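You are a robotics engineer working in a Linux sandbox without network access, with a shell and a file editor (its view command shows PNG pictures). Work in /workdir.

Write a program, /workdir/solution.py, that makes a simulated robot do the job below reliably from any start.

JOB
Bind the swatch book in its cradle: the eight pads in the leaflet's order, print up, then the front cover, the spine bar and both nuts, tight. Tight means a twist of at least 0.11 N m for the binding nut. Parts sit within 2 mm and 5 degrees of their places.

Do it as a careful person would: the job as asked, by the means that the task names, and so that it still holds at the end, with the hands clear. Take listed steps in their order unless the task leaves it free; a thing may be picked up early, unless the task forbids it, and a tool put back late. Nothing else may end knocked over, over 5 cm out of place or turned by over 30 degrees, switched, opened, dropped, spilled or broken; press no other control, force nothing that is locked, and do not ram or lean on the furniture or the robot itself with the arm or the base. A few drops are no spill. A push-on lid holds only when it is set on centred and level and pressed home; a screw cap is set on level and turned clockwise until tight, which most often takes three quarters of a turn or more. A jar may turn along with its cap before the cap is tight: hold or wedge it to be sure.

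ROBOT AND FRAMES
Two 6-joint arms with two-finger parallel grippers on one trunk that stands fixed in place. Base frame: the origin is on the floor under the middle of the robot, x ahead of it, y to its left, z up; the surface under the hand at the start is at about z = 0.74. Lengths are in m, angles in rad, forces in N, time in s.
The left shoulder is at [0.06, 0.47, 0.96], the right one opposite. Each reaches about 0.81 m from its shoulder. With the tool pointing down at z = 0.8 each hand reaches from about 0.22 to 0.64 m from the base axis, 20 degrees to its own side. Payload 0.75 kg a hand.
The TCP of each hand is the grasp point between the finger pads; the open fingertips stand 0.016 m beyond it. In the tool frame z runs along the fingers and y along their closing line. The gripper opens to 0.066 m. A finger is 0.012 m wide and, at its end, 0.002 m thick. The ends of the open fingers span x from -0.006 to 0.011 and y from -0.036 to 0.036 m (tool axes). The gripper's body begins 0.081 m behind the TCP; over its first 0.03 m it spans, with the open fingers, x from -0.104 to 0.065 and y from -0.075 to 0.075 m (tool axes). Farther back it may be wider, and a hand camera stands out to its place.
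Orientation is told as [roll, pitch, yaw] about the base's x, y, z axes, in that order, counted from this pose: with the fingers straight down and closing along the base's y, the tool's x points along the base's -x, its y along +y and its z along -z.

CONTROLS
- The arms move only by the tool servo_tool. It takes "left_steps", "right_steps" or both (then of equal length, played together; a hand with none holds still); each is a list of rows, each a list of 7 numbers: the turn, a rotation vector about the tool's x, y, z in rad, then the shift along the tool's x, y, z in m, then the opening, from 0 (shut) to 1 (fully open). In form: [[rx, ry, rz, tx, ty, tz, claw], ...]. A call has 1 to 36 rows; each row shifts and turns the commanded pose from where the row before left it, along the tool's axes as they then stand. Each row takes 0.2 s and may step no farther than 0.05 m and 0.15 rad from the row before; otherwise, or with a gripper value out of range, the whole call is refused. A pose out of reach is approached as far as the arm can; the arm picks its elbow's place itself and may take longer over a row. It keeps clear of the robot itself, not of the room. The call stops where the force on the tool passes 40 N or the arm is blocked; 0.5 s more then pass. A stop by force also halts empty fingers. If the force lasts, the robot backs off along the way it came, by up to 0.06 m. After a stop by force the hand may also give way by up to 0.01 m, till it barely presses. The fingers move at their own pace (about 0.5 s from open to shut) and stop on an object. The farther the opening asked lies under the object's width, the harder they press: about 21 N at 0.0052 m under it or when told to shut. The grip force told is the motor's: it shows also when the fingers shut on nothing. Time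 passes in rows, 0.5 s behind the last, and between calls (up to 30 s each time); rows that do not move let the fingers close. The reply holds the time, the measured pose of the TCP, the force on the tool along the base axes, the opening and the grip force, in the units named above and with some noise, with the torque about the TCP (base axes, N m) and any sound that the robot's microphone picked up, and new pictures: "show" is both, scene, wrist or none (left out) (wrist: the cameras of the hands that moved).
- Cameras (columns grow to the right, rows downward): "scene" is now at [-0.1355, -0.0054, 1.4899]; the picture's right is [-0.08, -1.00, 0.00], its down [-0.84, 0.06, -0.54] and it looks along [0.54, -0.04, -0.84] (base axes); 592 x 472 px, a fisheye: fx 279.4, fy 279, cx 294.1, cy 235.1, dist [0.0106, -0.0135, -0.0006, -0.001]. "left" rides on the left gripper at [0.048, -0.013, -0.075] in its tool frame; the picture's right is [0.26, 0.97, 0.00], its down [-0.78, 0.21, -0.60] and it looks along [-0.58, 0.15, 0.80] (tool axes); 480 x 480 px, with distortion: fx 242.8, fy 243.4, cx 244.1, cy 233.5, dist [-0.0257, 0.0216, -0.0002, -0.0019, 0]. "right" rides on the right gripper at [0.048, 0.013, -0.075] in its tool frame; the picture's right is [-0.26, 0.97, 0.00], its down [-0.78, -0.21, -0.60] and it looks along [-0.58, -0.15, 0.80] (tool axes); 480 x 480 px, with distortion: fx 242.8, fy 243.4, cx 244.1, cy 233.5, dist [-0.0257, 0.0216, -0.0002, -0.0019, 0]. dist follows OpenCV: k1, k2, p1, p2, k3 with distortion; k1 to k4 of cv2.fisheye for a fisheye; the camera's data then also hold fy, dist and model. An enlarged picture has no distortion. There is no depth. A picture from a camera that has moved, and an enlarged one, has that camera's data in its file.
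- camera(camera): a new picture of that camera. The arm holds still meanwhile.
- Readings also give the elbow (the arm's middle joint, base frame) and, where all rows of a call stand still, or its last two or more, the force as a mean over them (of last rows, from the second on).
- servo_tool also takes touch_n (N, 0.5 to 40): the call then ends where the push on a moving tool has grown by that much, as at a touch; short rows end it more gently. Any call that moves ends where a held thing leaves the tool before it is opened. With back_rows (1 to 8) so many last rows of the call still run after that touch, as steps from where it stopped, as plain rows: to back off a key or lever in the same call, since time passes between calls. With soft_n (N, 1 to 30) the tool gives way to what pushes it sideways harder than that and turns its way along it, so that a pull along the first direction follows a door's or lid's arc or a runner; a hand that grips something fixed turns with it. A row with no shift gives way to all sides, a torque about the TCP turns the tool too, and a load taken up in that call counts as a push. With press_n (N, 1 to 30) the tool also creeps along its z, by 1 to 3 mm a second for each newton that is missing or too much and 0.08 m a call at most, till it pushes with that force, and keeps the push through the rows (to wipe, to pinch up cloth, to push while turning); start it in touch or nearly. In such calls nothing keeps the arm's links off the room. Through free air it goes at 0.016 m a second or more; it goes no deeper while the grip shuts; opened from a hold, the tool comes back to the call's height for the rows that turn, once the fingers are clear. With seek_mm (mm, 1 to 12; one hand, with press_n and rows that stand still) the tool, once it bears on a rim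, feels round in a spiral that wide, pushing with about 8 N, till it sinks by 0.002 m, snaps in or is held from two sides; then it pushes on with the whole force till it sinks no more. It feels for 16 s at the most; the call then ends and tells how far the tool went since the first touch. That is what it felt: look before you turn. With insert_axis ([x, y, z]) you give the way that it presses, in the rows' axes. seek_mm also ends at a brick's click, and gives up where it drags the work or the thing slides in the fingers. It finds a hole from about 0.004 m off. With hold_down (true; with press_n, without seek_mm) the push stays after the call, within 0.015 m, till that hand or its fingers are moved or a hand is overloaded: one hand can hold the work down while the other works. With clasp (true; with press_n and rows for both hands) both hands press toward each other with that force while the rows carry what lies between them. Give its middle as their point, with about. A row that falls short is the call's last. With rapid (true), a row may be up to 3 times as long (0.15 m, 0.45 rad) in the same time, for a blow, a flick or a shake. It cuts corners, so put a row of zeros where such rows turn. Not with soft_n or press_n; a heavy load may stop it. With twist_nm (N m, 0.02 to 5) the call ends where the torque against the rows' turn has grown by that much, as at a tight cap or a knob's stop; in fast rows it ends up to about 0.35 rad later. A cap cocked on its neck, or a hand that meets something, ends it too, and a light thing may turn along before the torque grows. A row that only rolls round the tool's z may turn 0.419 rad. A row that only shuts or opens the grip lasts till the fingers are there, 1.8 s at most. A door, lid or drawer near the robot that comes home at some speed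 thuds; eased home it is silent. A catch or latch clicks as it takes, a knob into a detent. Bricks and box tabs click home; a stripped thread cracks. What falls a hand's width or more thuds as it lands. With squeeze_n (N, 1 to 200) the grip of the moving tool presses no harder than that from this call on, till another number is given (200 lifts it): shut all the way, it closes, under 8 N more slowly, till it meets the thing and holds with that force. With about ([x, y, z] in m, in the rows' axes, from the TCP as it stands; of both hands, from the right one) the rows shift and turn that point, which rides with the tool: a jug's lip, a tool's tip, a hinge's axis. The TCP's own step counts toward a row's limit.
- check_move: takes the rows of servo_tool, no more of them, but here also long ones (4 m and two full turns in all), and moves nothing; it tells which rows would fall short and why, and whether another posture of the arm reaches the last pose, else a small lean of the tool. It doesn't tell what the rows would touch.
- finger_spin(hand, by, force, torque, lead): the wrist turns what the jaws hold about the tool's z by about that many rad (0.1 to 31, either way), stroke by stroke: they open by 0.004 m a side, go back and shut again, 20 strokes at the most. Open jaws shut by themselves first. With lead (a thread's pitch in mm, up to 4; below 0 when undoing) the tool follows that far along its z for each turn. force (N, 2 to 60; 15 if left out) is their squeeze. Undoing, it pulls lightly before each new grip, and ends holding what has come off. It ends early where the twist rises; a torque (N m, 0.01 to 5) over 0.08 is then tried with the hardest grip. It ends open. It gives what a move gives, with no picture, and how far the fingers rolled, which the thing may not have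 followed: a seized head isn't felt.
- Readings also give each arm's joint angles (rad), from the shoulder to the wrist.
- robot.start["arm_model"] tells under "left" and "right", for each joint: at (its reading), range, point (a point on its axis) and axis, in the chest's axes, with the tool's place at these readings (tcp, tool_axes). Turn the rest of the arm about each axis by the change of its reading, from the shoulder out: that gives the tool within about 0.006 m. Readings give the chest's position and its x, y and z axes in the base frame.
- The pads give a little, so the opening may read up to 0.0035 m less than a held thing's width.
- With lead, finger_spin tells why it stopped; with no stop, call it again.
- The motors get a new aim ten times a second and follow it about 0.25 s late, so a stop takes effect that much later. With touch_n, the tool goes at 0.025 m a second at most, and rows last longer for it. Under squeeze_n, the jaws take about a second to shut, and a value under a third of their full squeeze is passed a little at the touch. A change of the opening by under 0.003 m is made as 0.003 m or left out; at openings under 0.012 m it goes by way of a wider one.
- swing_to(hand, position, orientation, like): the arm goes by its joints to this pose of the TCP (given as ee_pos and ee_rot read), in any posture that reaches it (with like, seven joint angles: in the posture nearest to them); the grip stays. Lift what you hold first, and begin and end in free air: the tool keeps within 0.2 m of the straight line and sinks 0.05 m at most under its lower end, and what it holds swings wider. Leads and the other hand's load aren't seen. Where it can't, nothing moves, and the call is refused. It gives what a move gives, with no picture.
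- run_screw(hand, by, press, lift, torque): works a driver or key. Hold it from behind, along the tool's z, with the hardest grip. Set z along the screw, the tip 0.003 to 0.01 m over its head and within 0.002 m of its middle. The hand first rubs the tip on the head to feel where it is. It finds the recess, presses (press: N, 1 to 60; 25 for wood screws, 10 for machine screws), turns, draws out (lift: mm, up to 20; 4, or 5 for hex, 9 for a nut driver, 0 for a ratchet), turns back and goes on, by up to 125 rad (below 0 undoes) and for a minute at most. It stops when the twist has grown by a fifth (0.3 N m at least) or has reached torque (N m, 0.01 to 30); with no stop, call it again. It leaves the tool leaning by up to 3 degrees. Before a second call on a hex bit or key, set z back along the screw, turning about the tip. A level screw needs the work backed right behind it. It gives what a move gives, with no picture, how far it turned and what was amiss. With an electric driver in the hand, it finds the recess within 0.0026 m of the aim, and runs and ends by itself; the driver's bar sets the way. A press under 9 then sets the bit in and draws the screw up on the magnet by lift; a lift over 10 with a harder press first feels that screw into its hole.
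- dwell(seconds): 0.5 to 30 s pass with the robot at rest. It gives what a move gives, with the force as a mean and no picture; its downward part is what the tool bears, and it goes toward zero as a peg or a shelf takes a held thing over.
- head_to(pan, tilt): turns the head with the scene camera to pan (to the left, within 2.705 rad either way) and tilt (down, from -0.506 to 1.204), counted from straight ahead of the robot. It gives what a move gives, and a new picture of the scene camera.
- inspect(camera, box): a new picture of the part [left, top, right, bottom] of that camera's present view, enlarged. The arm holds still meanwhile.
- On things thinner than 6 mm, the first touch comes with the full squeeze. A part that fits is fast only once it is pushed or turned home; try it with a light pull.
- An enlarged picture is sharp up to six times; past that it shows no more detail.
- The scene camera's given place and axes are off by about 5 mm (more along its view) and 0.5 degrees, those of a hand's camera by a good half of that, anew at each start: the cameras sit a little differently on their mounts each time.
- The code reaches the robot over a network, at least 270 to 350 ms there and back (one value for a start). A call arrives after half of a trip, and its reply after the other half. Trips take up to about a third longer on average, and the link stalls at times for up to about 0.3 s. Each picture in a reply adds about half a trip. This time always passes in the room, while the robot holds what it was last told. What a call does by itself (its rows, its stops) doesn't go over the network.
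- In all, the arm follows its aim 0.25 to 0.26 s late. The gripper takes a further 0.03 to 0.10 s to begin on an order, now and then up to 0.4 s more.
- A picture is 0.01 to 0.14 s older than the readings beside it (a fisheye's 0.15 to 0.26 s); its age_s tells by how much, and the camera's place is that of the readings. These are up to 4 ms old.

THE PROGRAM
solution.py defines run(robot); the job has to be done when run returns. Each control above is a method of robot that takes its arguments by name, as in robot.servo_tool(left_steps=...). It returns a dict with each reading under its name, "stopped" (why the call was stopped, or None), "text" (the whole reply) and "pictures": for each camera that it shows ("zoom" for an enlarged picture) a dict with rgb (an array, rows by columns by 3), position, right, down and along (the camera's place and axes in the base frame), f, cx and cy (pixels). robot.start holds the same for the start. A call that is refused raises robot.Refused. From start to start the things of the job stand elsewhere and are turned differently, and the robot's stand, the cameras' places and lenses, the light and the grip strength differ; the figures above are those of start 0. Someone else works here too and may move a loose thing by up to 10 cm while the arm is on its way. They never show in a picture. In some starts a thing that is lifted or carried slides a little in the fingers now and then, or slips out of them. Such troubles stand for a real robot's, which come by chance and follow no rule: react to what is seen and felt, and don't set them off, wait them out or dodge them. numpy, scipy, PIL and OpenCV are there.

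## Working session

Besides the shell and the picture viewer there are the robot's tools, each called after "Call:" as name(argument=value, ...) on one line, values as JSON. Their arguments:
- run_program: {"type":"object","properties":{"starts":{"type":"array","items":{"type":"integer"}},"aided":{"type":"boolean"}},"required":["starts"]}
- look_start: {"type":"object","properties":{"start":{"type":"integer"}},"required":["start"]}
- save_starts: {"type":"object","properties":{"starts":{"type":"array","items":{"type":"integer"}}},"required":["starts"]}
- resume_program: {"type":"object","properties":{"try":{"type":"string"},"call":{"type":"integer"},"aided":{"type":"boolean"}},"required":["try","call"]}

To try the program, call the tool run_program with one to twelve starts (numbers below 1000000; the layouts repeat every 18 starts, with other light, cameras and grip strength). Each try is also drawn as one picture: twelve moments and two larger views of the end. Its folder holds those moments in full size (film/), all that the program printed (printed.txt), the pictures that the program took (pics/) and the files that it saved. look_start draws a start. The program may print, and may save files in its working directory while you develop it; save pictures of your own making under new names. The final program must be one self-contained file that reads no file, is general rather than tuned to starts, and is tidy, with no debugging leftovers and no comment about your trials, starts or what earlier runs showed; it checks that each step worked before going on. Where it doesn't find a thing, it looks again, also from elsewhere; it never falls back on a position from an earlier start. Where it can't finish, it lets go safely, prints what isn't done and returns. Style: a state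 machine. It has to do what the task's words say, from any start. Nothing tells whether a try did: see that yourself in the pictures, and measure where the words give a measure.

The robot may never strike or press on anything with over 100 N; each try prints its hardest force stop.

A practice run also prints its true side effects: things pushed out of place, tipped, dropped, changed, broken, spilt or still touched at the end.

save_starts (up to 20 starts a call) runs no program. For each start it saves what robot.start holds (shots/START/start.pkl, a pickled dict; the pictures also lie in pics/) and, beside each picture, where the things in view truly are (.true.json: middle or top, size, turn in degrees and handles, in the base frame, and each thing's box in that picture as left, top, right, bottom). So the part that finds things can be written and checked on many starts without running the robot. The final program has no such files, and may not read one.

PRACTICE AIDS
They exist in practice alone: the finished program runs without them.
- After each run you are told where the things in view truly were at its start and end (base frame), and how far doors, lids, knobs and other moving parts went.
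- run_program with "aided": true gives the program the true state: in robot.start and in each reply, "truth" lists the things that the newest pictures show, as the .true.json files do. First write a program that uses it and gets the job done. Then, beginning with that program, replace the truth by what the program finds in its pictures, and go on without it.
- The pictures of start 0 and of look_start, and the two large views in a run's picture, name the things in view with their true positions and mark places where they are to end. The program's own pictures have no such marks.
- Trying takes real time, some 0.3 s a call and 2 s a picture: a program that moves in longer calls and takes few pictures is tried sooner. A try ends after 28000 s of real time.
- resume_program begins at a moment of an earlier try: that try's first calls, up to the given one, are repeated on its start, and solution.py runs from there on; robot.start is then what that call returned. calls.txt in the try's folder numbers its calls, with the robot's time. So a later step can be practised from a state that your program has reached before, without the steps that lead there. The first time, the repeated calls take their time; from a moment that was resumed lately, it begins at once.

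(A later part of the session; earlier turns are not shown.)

Call:
resume_program(try="044_start81", call=190)

```text
start 81: the program ran to its end; ended at 581 s after 64 calls; force stops 0; side effects: none; picture: runs/045_start81/film.png
truly, at the start (base frame, m): purple swatch pad middle [0.49, -0.215, 0.76], turned -98.0 degrees; blue swatch pad middle [0.416, 0.187, 0.76], turned -89.0 degrees; green swatch pad middle [0.584, 0.191, 0.76], turned -89.0 degrees; yellow swatch pad middle [0.324, -0.19, 0.76], turned -98.0 degrees; orange swatch pad middle [0.332, 0.185, 0.76], turned -89.0 degrees; red swatch pad middle [0.573, -0.227, 0.76], turned -98.0 degrees; pink swatch pad middle [0.5, 0.189, 0.76], turned -89.0 degrees; white swatch pad middle [0.407, -0.203, 0.76], turned -98.0 degrees; front cover middle [0.314, 0.007, 0.759], turned -105.0 degrees; spine bar middle [0.397, -0.015, 0.759], turned -105.0 degrees; binding nut middle [0.387, -0.334, 0.746], turned 117.0 degrees; pad rest middle [0.458, 0.188, 0.749], turned -89.0 degrees; cover rest middle [0.353, -0.003, 0.749], turned -105.0 degrees; back cover middle [0.518, -0.01, 0.791], turned -90.0 degrees; pad rest middle [0.449, -0.209, 0.749], turned -98.0 degrees; leaflet middle [0.747, 0.016, 0.873], turned -90.0 degrees
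truly, at the end (base frame, m): yellow swatch pad middle [0.517, -0.011, 0.782], turned -90.0 degrees; orange swatch pad middle [0.517, -0.011, 0.787], turned -90.0 degrees; red swatch pad middle [0.573, -0.227, 0.76], turned -98.0 degrees; pink swatch pad middle [0.501, 0.189, 0.76], turned -88.0 degrees; white swatch pad middle [0.407, -0.202, 0.76], turned -98.0 degrees; front cover middle [0.314, 0.007, 0.759], turned -105.0 degrees; spine bar middle [0.397, -0.015, 0.759], turned -105.0 degrees; binding nut middle [0.387, -0.334, 0.746], turned 117.0 degrees; binding nut middle [0.503, -0.373, 0.746], turned 95.0 degrees; back cover middle [0.517, -0.01, 0.791], turned -90.0 degrees; pad rest middle [0.459, 0.188, 0.749], turned -88.0 degrees; cover rest middle [0.353, -0.003, 0.749], turned -105.0 degrees; leaflet middle [0.747, 0.016, 0.873], turned -90.0 degrees; pad rest middle [0.449, -0.208, 0.749], turned -98.0 degrees
```

```bash
cd /workdir && ls && wc -l src/*.py && cat build.sh res.sh strip.sh m0.py m1.py m4.py && ls runs | tail -20
```

```text
an10.py
an11.py
an12.py
an13.py
an14.py
an15.py
an16.py
an17.py
an18.py
an19.py
an2.py
an20.py
an3.py
an4.py
an5.py
an6.py
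an7.py
an8.py
an9.py
build.sh
crop.py
dev.py
devhooks.py
e1.py
e10.py
e11.py
e12.py
e13.py
e14.py
e15.py
e16.py
e17.py
e18.py
e19.py
e2.py
e20.py
e21.py
e22.py
e23.py
e24.py
e25.py
e26.py
e27.py
e28.py
e3.py
e4.py
e5.py
e6.py
e7.py
e8.py
e9.py
ed.py
final.py
kin0.py
lib0.py
m0.py
m1.py
m2.py
m3.py
m4.py
mont.py
pics
plot.py
res.sh
runs
shots
solution.py
src
src_v1
src_v2
src_v3
src_v4
src_v5
start0
strip.sh
t1.py
t10.py
t11.py
t12.py
t13.py
t14.py
t15.py
t16.py
t17.py
t18.py
t19.py
t2.py
t20.py
t21.py
t3.py
t4.py
t5.py
t6.py
t7.py
t8.py
t9.py
tmp
vis0.py
  155 src/a_geom.py
  312 src/b_arm.py
   64 src/c_view.py
  236 src/d_fit.py
  317 src/e_find.py
  187 src/f_grasp.py
  612 src/g_job.py
 1883 total
cat src/*.py devhooks.py $1 > solution.py
# usage: sh res.sh run call
(cat src/*.py devhooks.py; echo "RESUME=('$1',$2)"; cat ${3:-m1.py}) > solution.py
cat src/*.py | grep -v '#DEV$' > final.py
printf '\n\ndef run(robot):\n    Binder(robot).run()\n' >> final.py

def run(robot):
    Binder(Spy(robot)).run()

def run(robot):
    b,state=resumed(Spy(robot),*RESUME)
    b.run(state)

def run(robot):
    b,state=resumed(Spy(robot),*RESUME)
    n=len(b.todo); choose=Binder.choose
    Binder.choose=lambda s: None if len(s.todo)<n else choose(s)
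    b.run(state)
043_start60
043_start62
043_start65
043_start66
043_start69
043_start70
043_start71
044_start73
044_start76
044_start77
044_start79
044_start80
044_start81
044_start82
044_start83
044_start85
044_start86
044_start88
044_start89
045_start81
```

```bash
cd /workdir && cat src/a_geom.py src/b_arm.py
```

```text
"""Binds the swatch book: eight pads, the front cover, the spine bar and two nuts."""
from itertools import product

import cv2
import numpy as np
from scipy.optimize import least_squares, linear_sum_assignment

# ---------------------------------------------------------------- geometry

EX, EY, EZ = np.eye(3)
TOOL_DOWN = np.diag([-1.0, 1.0, -1.0])


def unit(v):
    return v / (np.linalg.norm(v, axis=-1, keepdims=True) + 1e-12)


def rot(w):
    return cv2.Rodrigues(np.asarray(w, float))[0]


def rotvec(R):
    v = 0.5 * np.array([R[2, 1] - R[1, 2], R[0, 2] - R[2, 0], R[1, 0] - R[0, 1]])
    s, c = np.linalg.norm(v), 0.5 * (np.trace(R) - 1)
    if c < -0.99:
        return cv2.Rodrigues(np.ascontiguousarray(R))[0].ravel()
    return v * (np.arctan2(s, c) / s if s > 1e-9 else 1.0)


def frame(R=None, p=(0, 0, 0)):
    M = np.eye(4)
    if R is not None:
        M[:3, :3] = R
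    M[:3, 3] = p
    return M


def shift(*p):
    return frame(None, p if len(p) == 3 else p[0])


def inverse(M):
    return frame(M[:3, :3].T, -M[:3, :3].T @ M[:3, 3])


def apply(M, X):
    return np.asarray(X, float) @ M[:3, :3].T + M[:3, 3]


def small(x):
    """The motion of a shift x[:3] and a turn x[3:]."""
    return frame(rot(x[3:]), x[:3])


def gap(A, B):
    """The motion that leads from A to B, in the axes of A."""
    D = inverse(A) @ B
    return np.r_[D[:3, 3], rotvec(D[:3, :3])]


def flat(x, y, z, yaw):
    return frame(rot(yaw * EZ), (x, y, z))


def yaw_of(M):
    return np.arctan2(M[1, 0], M[0, 0])


def between(A, B, share):
    """The pose that lies a share of the straight way from A to B."""
    return frame(A[:3, :3] @ rot(share * rotvec(A[:3, :3].T @ B[:3, :3])), A[:3, 3] + share * (B - A)[:3, 3])


def levelled(M):
    return flat(*M[:3, 3], yaw_of(M))


def tilt_of(M):
    return np.arccos(np.clip(M[2, 2], -1, 1))


def wrap(a):
    return (a + np.pi) % (2 * np.pi) - np.pi


def angles_of(R):
    A = R @ TOOL_DOWN
    return [float(np.arctan2(A[2, 1], A[2, 2])), float(-np.arcsin(A[2, 0])), float(np.arctan2(A[1, 0], A[0, 0]))]


def from_angles(a):
    return rot(a[2] * EZ) @ rot(a[1] * EY) @ rot(a[0] * EX) @ TOOL_DOWN


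def leaning(azimuth, lean, side=0.0):
    """Tool axes with the fingers leaning toward an azimuth, the camera on top, the closing line tipped by side."""
    ahead = np.array([np.cos(azimuth), np.sin(azimuth), 0.0])
    z = np.sin(lean) * ahead - np.cos(lean) * EZ
    x = np.cos(lean) * ahead + np.sin(lean) * EZ
    return rot(side * ahead) @ np.column_stack([x, np.cross(z, x), z])


class Chain:
    """Kinematics of one arm. Joint angles are signed so that both arms follow the same formulas."""

    MOVING = [0, 1, 3, 4, 5, 6]

    def __init__(self, start, hand):
        model = start["arm_model"][hand]
        point = np.array(model["point"]) + np.round(start["chest position"], 3)
        mirror = np.sign(model["axis"][0][2])
        self.sign = np.array([mirror, 1, 1, mirror, 1, mirror])
        self.range = np.sort(np.array(model["range"])[self.MOVING] * self.sign[:, None], axis=1)
        self.shoulder = point[1]
        upper = point[3] - point[1]
        self.upper = np.linalg.norm(upper)
        self.crook = np.arctan2(upper @ np.cross(model["axis"][1], EZ), upper[2]) - model["at"][1]
        self.fore = np.linalg.norm(point[5] - point[3])
        self.hand = np.linalg.norm(np.array(model["tcp"]) - model["point"][5])

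    def joints(self, readings):
        return np.array(readings)[self.MOVING] * self.sign

    def readings(self, q):
        return [float(a) for a in np.insert(q * self.sign, 2, 0.0)]

    def links(self, q):
        """The tool's pose, and a point and the direction of each joint's axis."""
        turn = rot(q[0] * EZ)
        elbow = self.shoulder + self.upper * turn @ [np.sin(q[1] + self.crook), 0, np.cos(q[1] + self.crook)]
        fore = turn @ rot((q[1] + q[2]) * EY)
        wrist = elbow + self.fore * fore[:, 2]
        rolled = fore @ rot(q[3] * EZ)
        R = rolled @ rot(q[4] * EY) @ rot(q[5] * EZ)
        points = np.array([self.shoulder, self.shoulder, elbow, wrist, wrist, wrist])
        axes = np.array([EZ, turn[:, 1], turn[:, 1], fore[:, 2], rolled[:, 1], R[:, 2]])
        return frame(R, wrist + self.hand * R[:, 2]), points, axes

    def pose(self, q):
        return self.links(q)[0]

    def jacobian(self, q):
        M, points, axes = self.links(q)
        return np.vstack([np.cross(axes, M[:3, 3] - points).T, axes.T])

    def solve(self, M):
        """Joint angles for a pose, elbow up; for one out of reach, those of the nearly straight arm."""
        w = M[:3, 3] - self.hand * M[:3, 2] - self.shoulder
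        c = np.clip((w @ w - self.upper ** 2 - self.fore ** 2) / (2 * self.upper * self.fore), -0.9, 0.995)
        bend = np.arccos(c)
        lift = np.arctan2(np.hypot(w[0], w[1]), w[2]) - np.arctan2(self.fore * np.sin(bend), self.upper + self.fore * c)
        waist = np.arctan2(w[1], w[0])
        W = (rot(waist * EZ) @ rot((lift + bend) * EY)).T @ M[:3, :3]
        return np.array([waist, lift - self.crook, bend + self.crook, np.arctan2(W[1, 2], W[0, 2]),
                         np.arccos(np.clip(W[2, 2], -1, 1)), np.arctan2(W[2, 1], -W[2, 0])])


# ---------------------------------------------------------------- arms

class Trouble(Exception):
    """A step did not work out."""


class Arm:
    """One arm: its readings, the play of its joints, and the map from readings to where the tool truly is."""

    JOINT_NOISE = np.array([1.0, 3.5, 4.0, 2.0, 3.0, 3.0]) * 1e-3
    # offsets of the six joints, then shift and turn of the shoulder, then of the tool
    ERROR_SPREAD = np.repeat([0.03, 0.008, 0.01, 0.0015, 0.005], [6, 3, 3, 3, 3])
    FULL_WIDTH = 0.066
    GIVE = 0.0013  # how much lower the tool reads than it is while it bears on something

    def __init__(self, robot, hand):
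        self.robot, self.hand = robot, hand
        self.chain = Chain(robot.start, hand)
        self.inward = -np.sign(self.chain.shoulder[1])
        self.claw = self.told_claw = 1.0
        self.parked, self.mounted, self.held = False, False, None
        self.sag = np.array([0, 0.02, 0.008, 0, 0, 0.0])
        self.play = np.array([1.5, 11, 6, 2, 2, 2]) * 1e-3
        self.doubt = np.array([np.diag([(2 * n) ** 2, (0.3 * p) ** 2]) for n, p in zip(self.JOINT_NOISE, self.play)])
        self.errors = np.zeros(len(self.ERROR_SPREAD))
        self.sightings = []
        self.read(robot.start)
        self.command = self.chain.pose(self.q)
        self.mount = inverse(self.chain.pose(self.q)) @ View(robot.start["pictures"][hand]).pose

    def read(self, reply):
        h = self.hand
        q = self.chain.joints(reply[h + "_joint angles"])
        M = self.chain.pose(q)
        miss = np.r_[np.array(reply[h + "_ee_pos"]) - M[:3, 3], rotvec(from_angles(reply[h + "_ee_rot"]) @ M[:3, :3].T)]
        weight = np.repeat([1 / 0.08, 1 / 1.2], 3)
        J = self.chain.jacobian(q) * weight[:, None]
        self.q = q + np.linalg.solve(J.T @ J + np.eye(6) / 0.55 ** 2, J.T @ (miss * weight))
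        self.width, self.force, self.moment = reply[h + "_width"], np.array(reply[h + "_contact_force"]), np.array(reply[h + "_moment"])
        if hasattr(self, "command"): record(self)  #DEV

    # -- where the tool truly is

    def place(self, q, errors=None):
        """The tool's pose on the table for joint readings q."""
        e = self.errors if errors is None else errors
        base = shift(self.chain.shoulder)
        return base @ small(e[6:12]) @ inverse(base) @ self.chain.pose(q + e[:6]) @ small(e[12:])

    def refit(self):
        """Fits the arm's errors to the camera poses that pictures of the table have given."""
        floor = np.diag(np.repeat([0.0006, 0.003], 3) ** 2)
        weights = [np.linalg.cholesky(np.linalg.inv(np.linalg.inv(known) + floor)).T for _, _, known in self.sightings]

        def misses(e):
            return np.concatenate([e / self.ERROR_SPREAD] + [
                w @ gap(camera, self.place(q, e) @ self.mount) for (q, camera, _), w in zip(self.sightings, weights)])

        self.errors = least_squares(misses, self.errors, loss="soft_l1", f_scale=2, x_scale=0.01).x

    @property
    def tool(self):
        return self.place(self.q)

    def joints_for(self, M, within=2e-5):
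        q = self.chain.solve(M)
        wish = M
        for _ in range(6):
            miss = inverse(self.place(q)) @ M
            if np.abs(miss - np.eye(4)).max() < within:
                break
            wish = wish @ miss
            q = self.chain.solve(wish)
        return q

    def margin(self, q):
        """How far the joints stay from their limits and the elbow from straight, in rad. The wrist's rolls need more."""
        low, high = self.chain.range.T
        rolls = (high - np.abs(q))[[3, 5]].min() * np.sin(q[4]) - 0.02
        return min((q - low).min(), (high - q).min() + 0.02, 0.25 * (q[2] - self.chain.crook - 0.2), 0.3 * (q[4] - 0.12), rolls)

    def look(self):
        view = View(self.robot.camera(camera=self.hand)["pictures"][self.hand])
        view.pose = self.tool @ self.mount
        Fingers(self.width).hide(view, inverse(self.mount))
        return view

    def measure_mount(self):
        """Finds the camera's place on the gripper from the fingers' outline at two openings."""
        views = []
        for claw in (0.3, 1.0):
            self.fingers(claw)
            views.append((View(self.robot.camera(camera=self.hand)["pictures"][self.hand]), Fingers(self.width)))
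        for guess in (shift(x, y, 0) for x in (0, 0.005, -0.005) for y in (0, 0.005, -0.005)):
            fit = Fit([(view, shape, lambda x: inverse(self.mount) @ guess @ small(x)) for view, shape in views],
                      np.repeat([0.004, 0.005], 3), 16)
            if min(fit.support(0), fit.support(1)) > 0.75:
                self.mount = inverse(guess @ small(fit.x)) @ self.mount
                return True
        return False

    # -- moving

    @property
    def aim(self):
        return self.chain.solve(self.command)

    def within(self, q):
        low, high = self.chain.range.T
        return np.clip(q, np.maximum(low + 0.002, [-9, -9, self.chain.crook + 0.08, -9, -9, -9]), high - 0.002)

    def row(self, M):
        """The row that takes the command to a pose, as far as the joints go. The robot keeps four decimals of it."""
        aim = self.aim
        move = np.round(gap(self.command, self.chain.pose(self.within(aim + wrap(self.chain.solve(M) - aim)))), 4)
        self.command = self.command @ small(move)
        return [*move[3:].tolist(), *move[:3].tolist(), float(self.claw)]

    def play_rows(self, rows, **options):
        """Sends rows, after one for the fingers if their opening is new; gives why the arm stopped, or None."""
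        if self.claw != self.told_claw:
            rows = [[0, 0, 0, 0, 0, 0, float(self.claw)]] + rows
        self.told_claw, self.parked = self.claw, False
        for k in range(0, len(rows), 36):
            try:
                reply = self.robot.servo_tool(**{self.hand + "_steps": rows[k:k + 36]}, **options)
            except self.robot.Refused:
                for row in reversed(rows[k:]):
                    self.command = self.command @ inverse(small(row[3:6] + row[:3]))
                raise
            self.read(reply)
            if reply["stopped"]:
                self.command = self.chain.pose(self.q)
                return reply["stopped"]
        lag = gap(self.command, self.chain.pose(self.q))
        if np.linalg.norm(lag[:3]) > 0.05 or np.linalg.norm(lag[3:]) > 0.15:
            self.restart()
            return "it doesn't follow"
        return None

    def restart(self):
        """Gives the arm a command that is known, right where it is."""
        aim = self.within(self.q - self.sag)
        self.command = self.chain.pose(aim)
        self.read(self.robot.swing_to(hand=self.hand, position=self.command[:3, 3].tolist(), orientation=angles_of(self.command[:3, :3]),
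                                      like=self.chain.readings(aim)))

    def rows(self, aims, step):
        """Rows that take the command through these joint positions, at most a step at a time."""
        aims, rows = [self.within(aim) for aim in aims], []
        for last, aim in zip([self.aim] + aims, aims):
            count, longest = 1 + int(np.abs(aim - last).max() / (4 * step)), 1.0
            while longest > step:
                poses = [self.chain.pose(q) for q in np.linspace(last, aim, count + 1)]
                moves = np.array([gap(A, B) for A, B in zip(poses, poses[1:])])
                longest = max(np.linalg.norm(moves[:, :3], axis=1).max(), np.linalg.norm(moves[:, 3:], axis=1).max() / 3.5)
                count = max(count + 1, int(count * longest / step))
            rows += [self.row(M) for M in poses[1:]]
        return rows

    def learn(self, way):
        """Refines each joint's sag and play from where it came to rest after moving one way."""
        for j in np.flatnonzero(way):
            H = np.array([1.0, -way[j]])
            P = self.doubt[j] + np.diag([(0.7 * self.JOINT_NOISE[j]) ** 2, 0])
            gain = P @ H / (H @ P @ H + (0.7 * self.JOINT_NOISE[j]) ** 2)
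            change = gain * (self.q[j] - self.aim[j] - H @ [self.sag[j], self.play[j]])
            self.sag[j] += change[0]
            self.play[j] = np.clip(self.play[j] + change[1], 0, 0.02)
            self.doubt[j] = P - np.outer(gain, H @ P)

    def follow(self, path, step=0.03, free=True, **options):
        """Goes through joint positions in one move; one through free air also tells about the joints."""
        aims, last = [], self.q
        for q in path:
            way = np.where(np.abs(q - last) > 0.003, np.sign(q - last), 0)
            aims += [last - self.sag + way * self.play, q - self.sag + way * self.play][len(aims) > 0:]
            last = q
        stopped = self.play_rows(self.rows(aims, step), **options)
        if free and not stopped:
            self.learn(way)
        return stopped

    def line(self, start, goal, spacing=0.025):
        whole = gap(start, goal)
        count = int(1 + np.linalg.norm(whole[:3]) / spacing + np.linalg.norm(whole[3:]) / (8 * spacing))
        return [self.joints_for(between(start, goal, k / count)) for k in range(1, count + 1)]

    def glide(self, goal, step=0.012, free=True):
        """Moves the tool along a straight line."""
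        if self.follow(self.line(self.tool, goal), step, free):
            raise Trouble(f"the {self.hand} arm met something")

    def travel(self, goal, height=0.885):
        """Rises to a safe height, crosses over and comes down on the goal."""
        start = self.tool
        up, over = (shift(0, 0, max(0.0, height - M[2, 3])) @ M for M in (start, goal))
        path = self.line(start, up) if start[2, 3] < height - 0.005 else []
        path += self.line(up, over, 0.08) + (self.line(over, goal) if goal[2, 3] < height else [])
        if self.follow(path):
            raise Trouble(f"the {self.hand} arm met something")

    def park(self):
        if not self.parked:
            self.travel(frame(leaning(0.94 * self.inward, 0.5), [0.36, -0.45 * self.inward, 0.98]))
            self.parked = True

    def shifts(self, steps, turn=np.zeros(3)):
        """Rows that shift the tool by these steps along the table's axes, and turn it in the first of them."""
        inverse_jacobian = np.linalg.inv(self.chain.jacobian(self.q))
        here = self.tool[:3, 3]
        gain = np.column_stack([self.place(self.q + 1e-5 * dq)[:3, 3] - here for dq in inverse_jacobian.T[:3]]) / 1e-5
        M = frame(rot(turn) @ self.command[:3, :3], self.command[:3, 3])
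        return [self.row(shift(np.linalg.solve(gain, way)) @ M) for way in np.cumsum(steps, axis=0)]

    def miss(self, goal, point):
        """The shift and the turn by which a frame that rides with the tool falls short of a goal."""
        now = self.tool @ point
        return np.r_[goal[:3, 3] - now[:3, 3], rotvec(goal[:3, :3] @ now[:3, :3].T)]

    def come_again(self, change, turn):
        """Rises and comes down by the same way each time, so that friction acts alike, with a shift and a turn."""
        aside = 0.001 * unit(np.cross(EZ, self.tool[:3, 3] - self.chain.shoulder))
        steps = [0.01 * EZ] * 2 + [0.004 * EZ + 2 * aside + change / 2] * 2 + [-2.5 * aside] * 2 + [0 * EZ, aside] + [-0.004 * EZ] * 7
        if self.play_rows(self.shifts(steps[:2]) + self.shifts(steps[2:], turn)):
            raise Trouble(f"the {self.hand} arm met something")

    def hover(self, goal, point, slack, tries=14):
        """Brings a frame that rides with the tool down on a goal, within a slack: sideways, in height, tilt and turn.

        Each arrival scatters, so later misses are made up for only in part."""
        for k in range(tries):
            miss = self.miss(goal, point)
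            turn = np.clip(miss[3:], -0.08, 0.08) * (np.abs(miss[3:]) > 0.7 * np.array(slack)[[2, 2, 3]]).any()
            sure = np.clip(miss[:3], -0.0015, 0.0015) * (1 - max(0.3, 1 / max(k, 1)))
            self.come_again(np.clip(miss[:3] - sure, -0.03, 0.03) - np.cross(turn, (self.tool @ point - self.tool)[:3, 3]), turn)
            miss = self.miss(goal, point)
            note("  hover", miss * 1e3)  #DEV
            if (np.abs([np.hypot(*miss[:2]), miss[2], np.hypot(*miss[3:5]), miss[5]]) <= np.multiply(slack, 1 + 0.05 * k)).all():
                return True
        return False

    def sink(self, point, height, step=0.008, over=None):
        """Lowers a frame that rides with the tool to a height, keeping it over a spot; False if something holds it up."""
        lead, now = 0.0, (self.tool @ point)[:3, 3]
        while now[2] > height + 0.0007:
            down = np.clip(0.7 * (now[2] - height), 0.0012, step)
            back = np.zeros(3)
            if over is not None:
                outward = unit((now - self.chain.shoulder) * [1, 1, 0])
                back = 0.4 * np.clip(outward @ (over - now), -0.002, 0.002) * outward
            count = int(np.ceil(down / 0.006))
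            stopped = self.play_rows(self.shifts([(back - down * EZ) / count] * count))
            before, now = now, (self.tool @ point)[:3, 3]
            lead = max(0.0, lead + down - (before - now)[2])
            note("  sink", now * 1e3, lead * 1e3)  #DEV
            if stopped:
                return False
            if lead > 0.005:
                self.rise(lead)
                return False
        return True

    def dip_line(self, point):
        """The way of a frame that rides with the tool, and of the joints, per unit that the shoulder alone lowers it."""
        turn = 1e-4 * np.eye(6)[1]
        way = ((self.place(self.q + turn) - self.tool) @ point)[:3, 3]
        return way / -way[2], turn / -way[2]

    def nod(self, point, down):
        """Lowers the command of a frame that rides with the tool by the shoulder alone; gives the frame's height.

        Friction holds the other joints meanwhile, so that what the tool bears on isn't shoved aside."""
        if self.play_rows(self.rows([self.aim + down * self.dip_line(point)[1]], 0.006)):
            raise Trouble(f"the {self.hand} arm met something")
        return (self.tool @ point)[2, 3]

    def dip(self, point, height, push=0.008):
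        """Nods down toward a height, till the command leads by a push, and eases off again; gives the height reached."""
        lead, now = 0.0, (self.tool @ point)[2, 3]
        while now > height + 0.0007 and lead < push - 0.0005:
            down = min(0.004, max(0.0015, now - height), push - lead)
            before, now = now, self.nod(point, down)
            lead = max(0.0, lead + down - (before - now))
            note("  dip", (self.tool @ point)[:3, 3] * 1e3, lead * 1e3, self.force)  #DEV
        return min(now, self.nod(point, -lead)) if lead > 0.002 else now

    def lift(self, point, height, floor=0.0):
        """Nods back up to a height. Eases off and gives False where the frame is held down, or sinks under a floor after all."""
        start = now = (self.tool @ point)[2, 3]
        pulled = 0.0
        while now < height:
            if now < floor or pulled - (now - start) > 0.036:
                self.nod(point, pulled)
                return False
            now, pulled = self.nod(point, -0.004), pulled + 0.004
            note("  lift", now * 1e3, (pulled - (now - start)) * 1e3)  #DEV
        return True

    def rise(self, height):
        count = int(np.ceil(abs(height) / 0.006))
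        if self.play_rows(self.shifts([height / count * EZ] * count)):
            raise Trouble(f"the {self.hand} arm met something")

    def fingers(self, claw, rows=3, **options):
        self.claw = claw
        self.play_rows([[0, 0, 0, 0, 0, 0, float(claw)]] * rows, **options)

    def claw_for(self, shape, gap):
        return min(1.0, (shape.width + 2 * gap) / self.FULL_WIDTH)
```

```bash
cd /workdir && cat src/c_view.py src/d_fit.py
```

```text
# ---------------------------------------------------------------- pictures

class View:
    """A picture with its camera."""

    def __init__(self, picture):
        self.rgb = np.ascontiguousarray(picture["rgb"])
        self.image = cv2.GaussianBlur(self.rgb.astype(np.float32), (0, 0), 0.7)
        u, _, v = np.linalg.svd(np.column_stack([picture["right"], picture["down"], picture["along"]]))
        self.pose = frame(u @ v, picture["position"])
        self.focal = np.array([picture["f"], picture.get("fy", picture["f"])])
        self.centre = np.array([picture["cx"], picture["cy"]])
        self.dist, self.fisheye = picture.get("dist"), picture.get("model") == "fisheye"
        self.hidden = np.zeros(self.rgb.shape[:2], np.uint8)

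    def pixels(self, X):
        """Where points given in the camera's axes appear."""
        x = X[..., :2] / np.maximum(X[..., 2:], 1e-4)
        if self.dist is not None:
            r2, k = (x ** 2).sum(-1, keepdims=True), self.dist
            if self.fisheye:
                r = np.sqrt(r2) + 1e-12
                t = np.arctan(r)
                x = x * t * np.polyval([k[3], k[2], k[1], k[0], 1], t * t) / r
            else:
                a, b = x[..., :1], x[..., 1:]
                x = x * (1 + r2 * (k[0] + r2 * k[1])) + np.concatenate(
                    [2 * k[2] * a * b + k[3] * (r2 + 2 * a * a), k[2] * (r2 + 2 * b * b) + 2 * k[3] * a * b], -1)
        return x * self.focal + self.centre

    def project(self, X):
        return self.pixels(apply(inverse(self.pose), X))

    def rays(self, uv):
        """Directions on the table's axes in which pixels look."""
        uv = np.asarray(uv, float)
        X = np.concatenate([(uv - self.centre) / self.focal, np.ones_like(uv[..., :1])], -1)
        for _ in range(0 if self.dist is None else 8):
            X[..., :2] += (uv - self.pixels(X)) / self.focal
        return unit(X) @ self.pose[:3, :3].T

    def ground(self, uv, z):
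        d = self.rays(uv)
        return self.pose[:3, 3] + d * (z - self.pose[2, 3]) / d[..., 2:]

    def colours(self, uv):
        grid = uv.reshape(-1, uv.shape[-2] if uv.ndim > 1 else 1, 2).astype(np.float32)
        out = cv2.remap(self.image, grid[..., 0], grid[..., 1], cv2.INTER_LINEAR, borderMode=cv2.BORDER_REPLICATE)
        return out.reshape(*uv.shape[:-1], 3)

    def cover(self, X, border):
        """Marks the hull of points, given in the camera's axes, as hiding what lies behind."""
        flatly = X[:, :2] / np.maximum(X[:, 2:], 0.004) * self.focal + self.centre
        near = np.abs(flatly - self.centre).max(1, keepdims=True) < 1.2 * self.centre.max()
        hull = cv2.convexHull(np.round(np.where(near, self.pixels(X), flatly)).astype(np.int32))
        cv2.fillConvexPoly(self.hidden, hull, 1)
        cv2.polylines(self.hidden, [hull], True, 1, 2 * border - 1)

    def shows(self, uv, border=3):
        size = np.array(self.rgb.shape[1::-1])
        i = np.clip(uv, 0, size - 1).astype(int)
        return ((uv > border) & (uv < size - 1 - border)).all(-1) & (self.hidden[i[..., 1], i[..., 0]] == 0)


# ---------------------------------------------------------------- shapes, and fitting their edges to pictures
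# A part's origin is the middle of its top face; x runs along it, y toward its holes, z up.

POST_X, POST_Y, POST_RADIUS, TIP_RADIUS, POST_HEIGHT = 0.05, 0.016, 0.0025, 0.0015, 0.054
RIM, LOWER, HOLE, POST, TIP = range(5)


def ring(centre, radius, count, inward=False):
    a = np.arange(count) * 2 * np.pi / count
    out = np.column_stack([np.cos(a), np.sin(a), 0 * a])
    return centre + radius * out, np.cross(EZ, out), -out if inward else out


def line(a, b, out, step):
    count = max(2, int(np.linalg.norm(np.subtract(b, a)) / step) + 1)
    return np.linspace(a, b, count), np.tile(unit(np.subtract(b, a)), (count, 1)), np.tile(out, (count, 1))


def joined(pieces):
    """Points, directions along the edge, directions away from the face, and kinds."""
    return [np.concatenate([p[0][k] for p in pieces]) for k in range(3)] + [
        np.concatenate([np.full(len(p[0][0]), p[1]) for p in pieces])]


class Plate:
    def __init__(self, length, width, thickness, hole_y, hole_radius=0.0033, dull=True, grips=(0.03, 0.04, 0.05, 0.058, 0.066)):
        self.length, self.width, self.thickness, self.grips = length, width, thickness, grips
        self.hole_y, self.hole_radius, self.dull = hole_y, hole_radius, dull
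        self.holes, self.underside = np.array([[-POST_X, hole_y, 0], [POST_X, hole_y, 0]]), shift(0, hole_y, -thickness)
        x, y = np.meshgrid(np.linspace(-0.46, 0.46, 12) * length, np.array([-0.4, -0.15, 0.15, 0.4]) * width)
        self.face = np.column_stack([x.ravel(), y.ravel(), 0 * x.ravel()])
        self.hull = np.array([[x * length, y * width, z] for x in np.linspace(-0.5, 0.5, 7) for y in (-0.5, 0.5) for z in (0, -thickness)])

    def sides(self):
        a, b = self.length / 2, self.width / 2
        for s in (1, -1):
            yield line([0.002 - a, s * b, 0], [a - 0.002, s * b, 0], s * EY, 0.004)
            yield line([s * a, 0.002 - b, 0], [s * a, b - 0.002, 0], s * EX, 0.0025)

    def edges(self, eye):
        pieces = [(ring(h, self.hole_radius, 14, True), HOLE) for h in self.holes]
        for P, T, out in self.sides():
            pieces.append(((P, T, out), RIM))
            if unit(eye - P.mean(0)) @ out[0] > 0.15:
                pieces.append(((P - self.thickness * EZ, T, out - 2 * EZ), LOWER))
        return joined(pieces)


class Posts:
    """The posts in the back cover's axes, from a height up."""

    dull, face = False, np.zeros((1, 3))

    def __init__(self, low, places=(-POST_X, POST_X)):
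        self.low, self.feet = low, np.array([[x, POST_Y, 0] for x in places])

    def pieces(self, eye):
        for foot in self.feet:
            yield ring(foot + POST_HEIGHT * EZ, TIP_RADIUS, 10), TIP
            if np.linalg.norm((eye - foot)[:2]) > 0.25 * eye[2]:
                for out in np.outer((1, -1), unit(np.cross(EZ, eye - foot))):
                    side = foot + POST_RADIUS * out
                    yield line(side + (self.low + 0.003) * EZ, side + (POST_HEIGHT - 0.002) * EZ, out, 0.002), POST

    def edges(self, eye):
        return joined(list(self.pieces(eye)))


class Back(Plate):
    """The back cover with its two posts. The cradle's brackets hide its corners."""

    def edges(self, eye):
        pieces = [(line([-0.058, s * self.width / 2, 0], [0.058, s * self.width / 2, 0], s * EY, 0.004), RIM) for s in (1, -1)]
        for s in (1, -1):
            if unit(eye - s * self.length / 2 * EX) @ (s * EX) < 0:
                pieces.append((line([s * self.length / 2, -0.02, 0], [s * self.length / 2, 0.02, 0], s * EX, 0.003), RIM))
        return joined(pieces + [piece for piece in Posts(0.0).pieces(eye) if piece[1] == POST])


class BarredCover(Plate):
    """The front cover with the spine bar over its holes."""

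    def __init__(self):
        super().__init__(COVER.length, COVER.width, COVER.thickness, POST_Y)
        self.holes, self.face = [], self.face[self.face[:, 1] < 0]


class Nut:
    radius, width, bore, thickness, dull = 0.0103, 0.02, 0.0027, 0.012, False
    face, underside = ring(np.zeros(3), 0.0065, 16)[0], shift(0, 0, -thickness)
    hull = np.vstack([ring(np.zeros(3), radius, 12)[0], ring(-thickness * EZ, radius, 12)[0]])

    def edges(self, eye):
        P, T, out = ring(np.zeros(3), self.radius, 36)
        front = np.einsum("ij,ij->i", unit(eye - P), out) > 0.12
        return joined([((P, T, out), RIM), (ring(np.zeros(3), self.bore, 16, True), HOLE),
                       ((P[front] - self.thickness * EZ, T[front], out[front] - 2 * EZ), LOWER)])


PAD, COVER = Plate(0.15, 0.052, 0.005, POST_Y), Plate(0.15, 0.052, 0.003, POST_Y)
BAR = Plate(0.14, 0.016, 0.003, 0.0, 0.003, dull=False, grips=(0.018, 0.052, 0.062))
BACK, NUT, RAIL = Back(0.15, 0.052, 0.003, POST_Y), Nut(), Plate(0.1, 0.032, 0.005, 0.0, grips=(0.01, 0.03))


def face_colour(view, shape, M, near=None):
    """The colour of a part's top face, as a whole or near some points of it; M leads from the part's axes to the camera's."""
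    uv = view.pixels(apply(M, shape.face))
    seen = view.shows(uv)
    if seen.sum() < 4:
        return None
    colours = view.colours(uv)[seen]
    return np.median(colours if near is None else colours[np.argsort(np.abs(near[:, :1] - shape.face[seen, 0]))[:, :10]], axis=-2)


class EdgeSearch:
    """The colour steps that lie near a shape's expected edges in one picture."""

    def __init__(self, view, shape, place, x, reach):
        M = place(x)
        P, T, out, kind = shape.edges(inverse(M)[:3, 3])
        X = apply(M, P)
        uv = view.pixels(X)
        seen = view.shows(uv) & (X[:, 2] > 0.02)
        P, T, out, uv, self.kind = P[seen], T[seen], out[seen], uv[seen], kind[seen]
        self.share, self.empty = seen.mean(), seen.sum() < 6
        if self.empty:
            return
        along = unit(view.pixels(apply(M, P + 1e-4 * T)) - uv)
        normal = along[:, ::-1] * [1, -1]
        normal *= np.where(np.sum(normal * (view.pixels(apply(M, P + 1e-4 * out)) - uv), 1) < 0, -1, 1)[:, None]
        self.slope = np.stack([np.sum(normal * (view.pixels(apply(place(x + 1e-5 * e), P)) - uv), 1) / 1e-5
                               for e in np.eye(len(x))], 1)
        k = np.arange(-reach - 3, reach + 1.01, 0.5)
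        track = uv[:, None] + k[:, None] * normal[:, None]
        aside = along[:, None] * np.where(np.isin(self.kind, (HOLE, TIP)), 0.4, 1.5)[:, None, None]
        colours = (view.colours(track) + view.colours(track + aside) + view.colours(track - aside)) / 3
        step = np.linalg.norm(colours[:, 2:] - colours[:, :-2], axis=-1)
        a, b, c = step[:, 4:-2], step[:, 5:-1], step[:, 6:]
        self.offset = k[6:-2] + 0.25 * np.clip((a - c) / np.minimum(a - 2 * b + c, -1e-6), -1, 1)
        level = 1.5 + 0.02 * np.linalg.norm(colours[:, 6:-2], axis=-1)
        self.strength = (b >= a) * (b > c) * b ** 2 / (b ** 2 + level ** 2) * view.shows(track[:, 6:-2], 2)
        self.strength *= np.minimum(1, 0.25 + 2 * b / (step.max(1, keepdims=True) + 1e-6))
        self.glare = colours[:, np.abs(k) <= 3].min((1, 2)) > 245
        face = face_colour(view, shape, M)
        if shape.dull and face is not None:
            inner, like = colours[:, 1:-7] + 12, 0.0
            for colour in (face + 12, face_colour(view, shape, M, P)[:, None] + 12):
                tint = np.linalg.norm(unit(inner) - unit(colour), axis=-1) / 0.1
                shade = np.log(np.linalg.norm(inner, axis=-1) / np.linalg.norm(colour, axis=-1)) / 0.35
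                like = np.maximum(like, 0.1 + 0.9 * np.exp(-0.5 * (tint ** 2 + shade ** 2)))
            self.strength *= np.where(np.isin(self.kind, (RIM, HOLE))[:, None], like, 0.6)

    def pull(self, dx, blur):
        """For each edge point, how far off the likeliest step lies, and how much it counts."""
        off = self.offset - (self.slope @ dx)[:, None]
        w = self.strength * np.exp(-0.5 * (off / blur) ** 2)
        total = w.sum(1)
        return (w * off).sum(1) / (total + 1e-9), total / (total + 0.2)


class Fit:
    """Finds the numbers x that lay shapes' edges on the edges in pictures.

    Each sight is (view, shape, place); place(x) leads from the shape's axes to the camera's.
    spread tells how far from zero x is expected, reach how many pixels away the edges may be."""

    PIXEL_NOISE = 1.0

    def __init__(self, sights, spread, reach):
        prior = np.diag(1 / np.square(spread))
        self.x, self.information = np.zeros(len(spread)), prior
        for far in [r for r in (reach, reach / 2) if r > 4] + [4, 3]:
            searches = [EdgeSearch(*sight, self.x, far) for sight in sights]
            usable = [s for s in searches if not s.empty]
            dx = np.zeros_like(self.x)
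            for blur in np.geomspace(0.5 * far if far > 3 else 0.8, max(0.55, 0.12 * far), 8):
                H, g = prior.copy(), -prior @ (self.x + dx)
                for s in usable:
                    off, weight = s.pull(dx, blur)
                    weighted = s.slope.T * weight / max(self.PIXEL_NOISE, blur) ** 2
                    H += weighted @ s.slope
                    g += weighted @ off
                dx += np.linalg.solve(H, g)
            self.x, self.information = self.x + dx, H
        self.searches, self.rest = searches, dx

    def support(self, index=0, kinds=(RIM, HOLE)):
        """The share of a sight's edge points of these kinds that have a clear step within a pixel, apart from those in glare."""
        s = self.searches[index]
        chosen = None if s.empty else np.isin(s.kind, kinds) & ~(s.glare & (s.kind == RIM))
        if s.empty or chosen.sum() < 4:
            return 0.0
        near = np.abs(s.offset - (s.slope @ self.rest)[:, None]) < 1.0
        return float(((s.strength * near).max(1) > 0.3)[chosen].mean())


FREE, ON_TABLE = np.ones(6), np.array([1, 1, 1e-3, 1e-3, 1e-3, 1])


def fit_part(views, shape, M, spread, reach):
    """Refines a part's pose M in pictures whose cameras are known; spread is along and about the part's axes."""
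    fit = Fit([(v, shape, lambda x, eye=inverse(v.pose): eye @ M @ small(x)) for v in views], spread, reach)
    return M @ small(fit.x), fit


class Fingers:
    """The outline of both fingers' ends in the tool's axes. Points are those of the finger on +y with the jaws shut."""

    TOP, TOE = np.array([0.0095, 0.0002, 0.0161]), np.array([-0.0005, 0.0, 0.0153])
    BACK, HEEL = np.array([0.0155, 0.0201, -0.02]), np.array([-0.0208, 0.0056, -0.04])
    BULK = np.array([[0.017, 0.024, -0.025], [0.030, 0.014, -0.045], [0.030, 0.034, -0.045], [0.02, 0.012, -0.06],
                     [-0.034, 0.006, -0.062], [-0.034, 0.03, -0.075], [0.01, 0.04, -0.075], [-0.02, 0.04, -0.045]])
    dull, face = False, np.zeros((1, 3))

    def __init__(self, width):
        self.width = width

    def corners(self, points, side):
        return (np.array(points) + self.width / 2 * EY) * [1, side, 1]

    def edges(self, eye):
        pieces = []
        for side in (1, -1):
            top, toe, back, heel = self.corners([self.TOP, self.TOE, self.BACK, self.HEEL], side)
            for a, b, begin, end, out, step in ((top, back, 0.06, 0.6, EX, 0.0016), (top, toe, 0.15, 0.85, 0.3 * EZ - side * EY, 0.0012),
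                                                (toe, heel, 0.04, 0.9, -side * EY, 0.0026)):
                pieces.append((line(a + begin * (b - a), a + end * (b - a), out, step), RIM))
        return joined(pieces)

    def hide(self, view, M):
        """Marks in a hand's picture what the fingers cover; M leads from the tool's axes to the camera's."""
        for side in (1, -1):
            for points in ([self.TOP, self.TOE, self.BACK, self.HEEL, self.BULK[0], self.BULK[-1]], [self.HEEL, *self.BULK]):
                view.cover(apply(M, self.corners(points, side)), 3)
```

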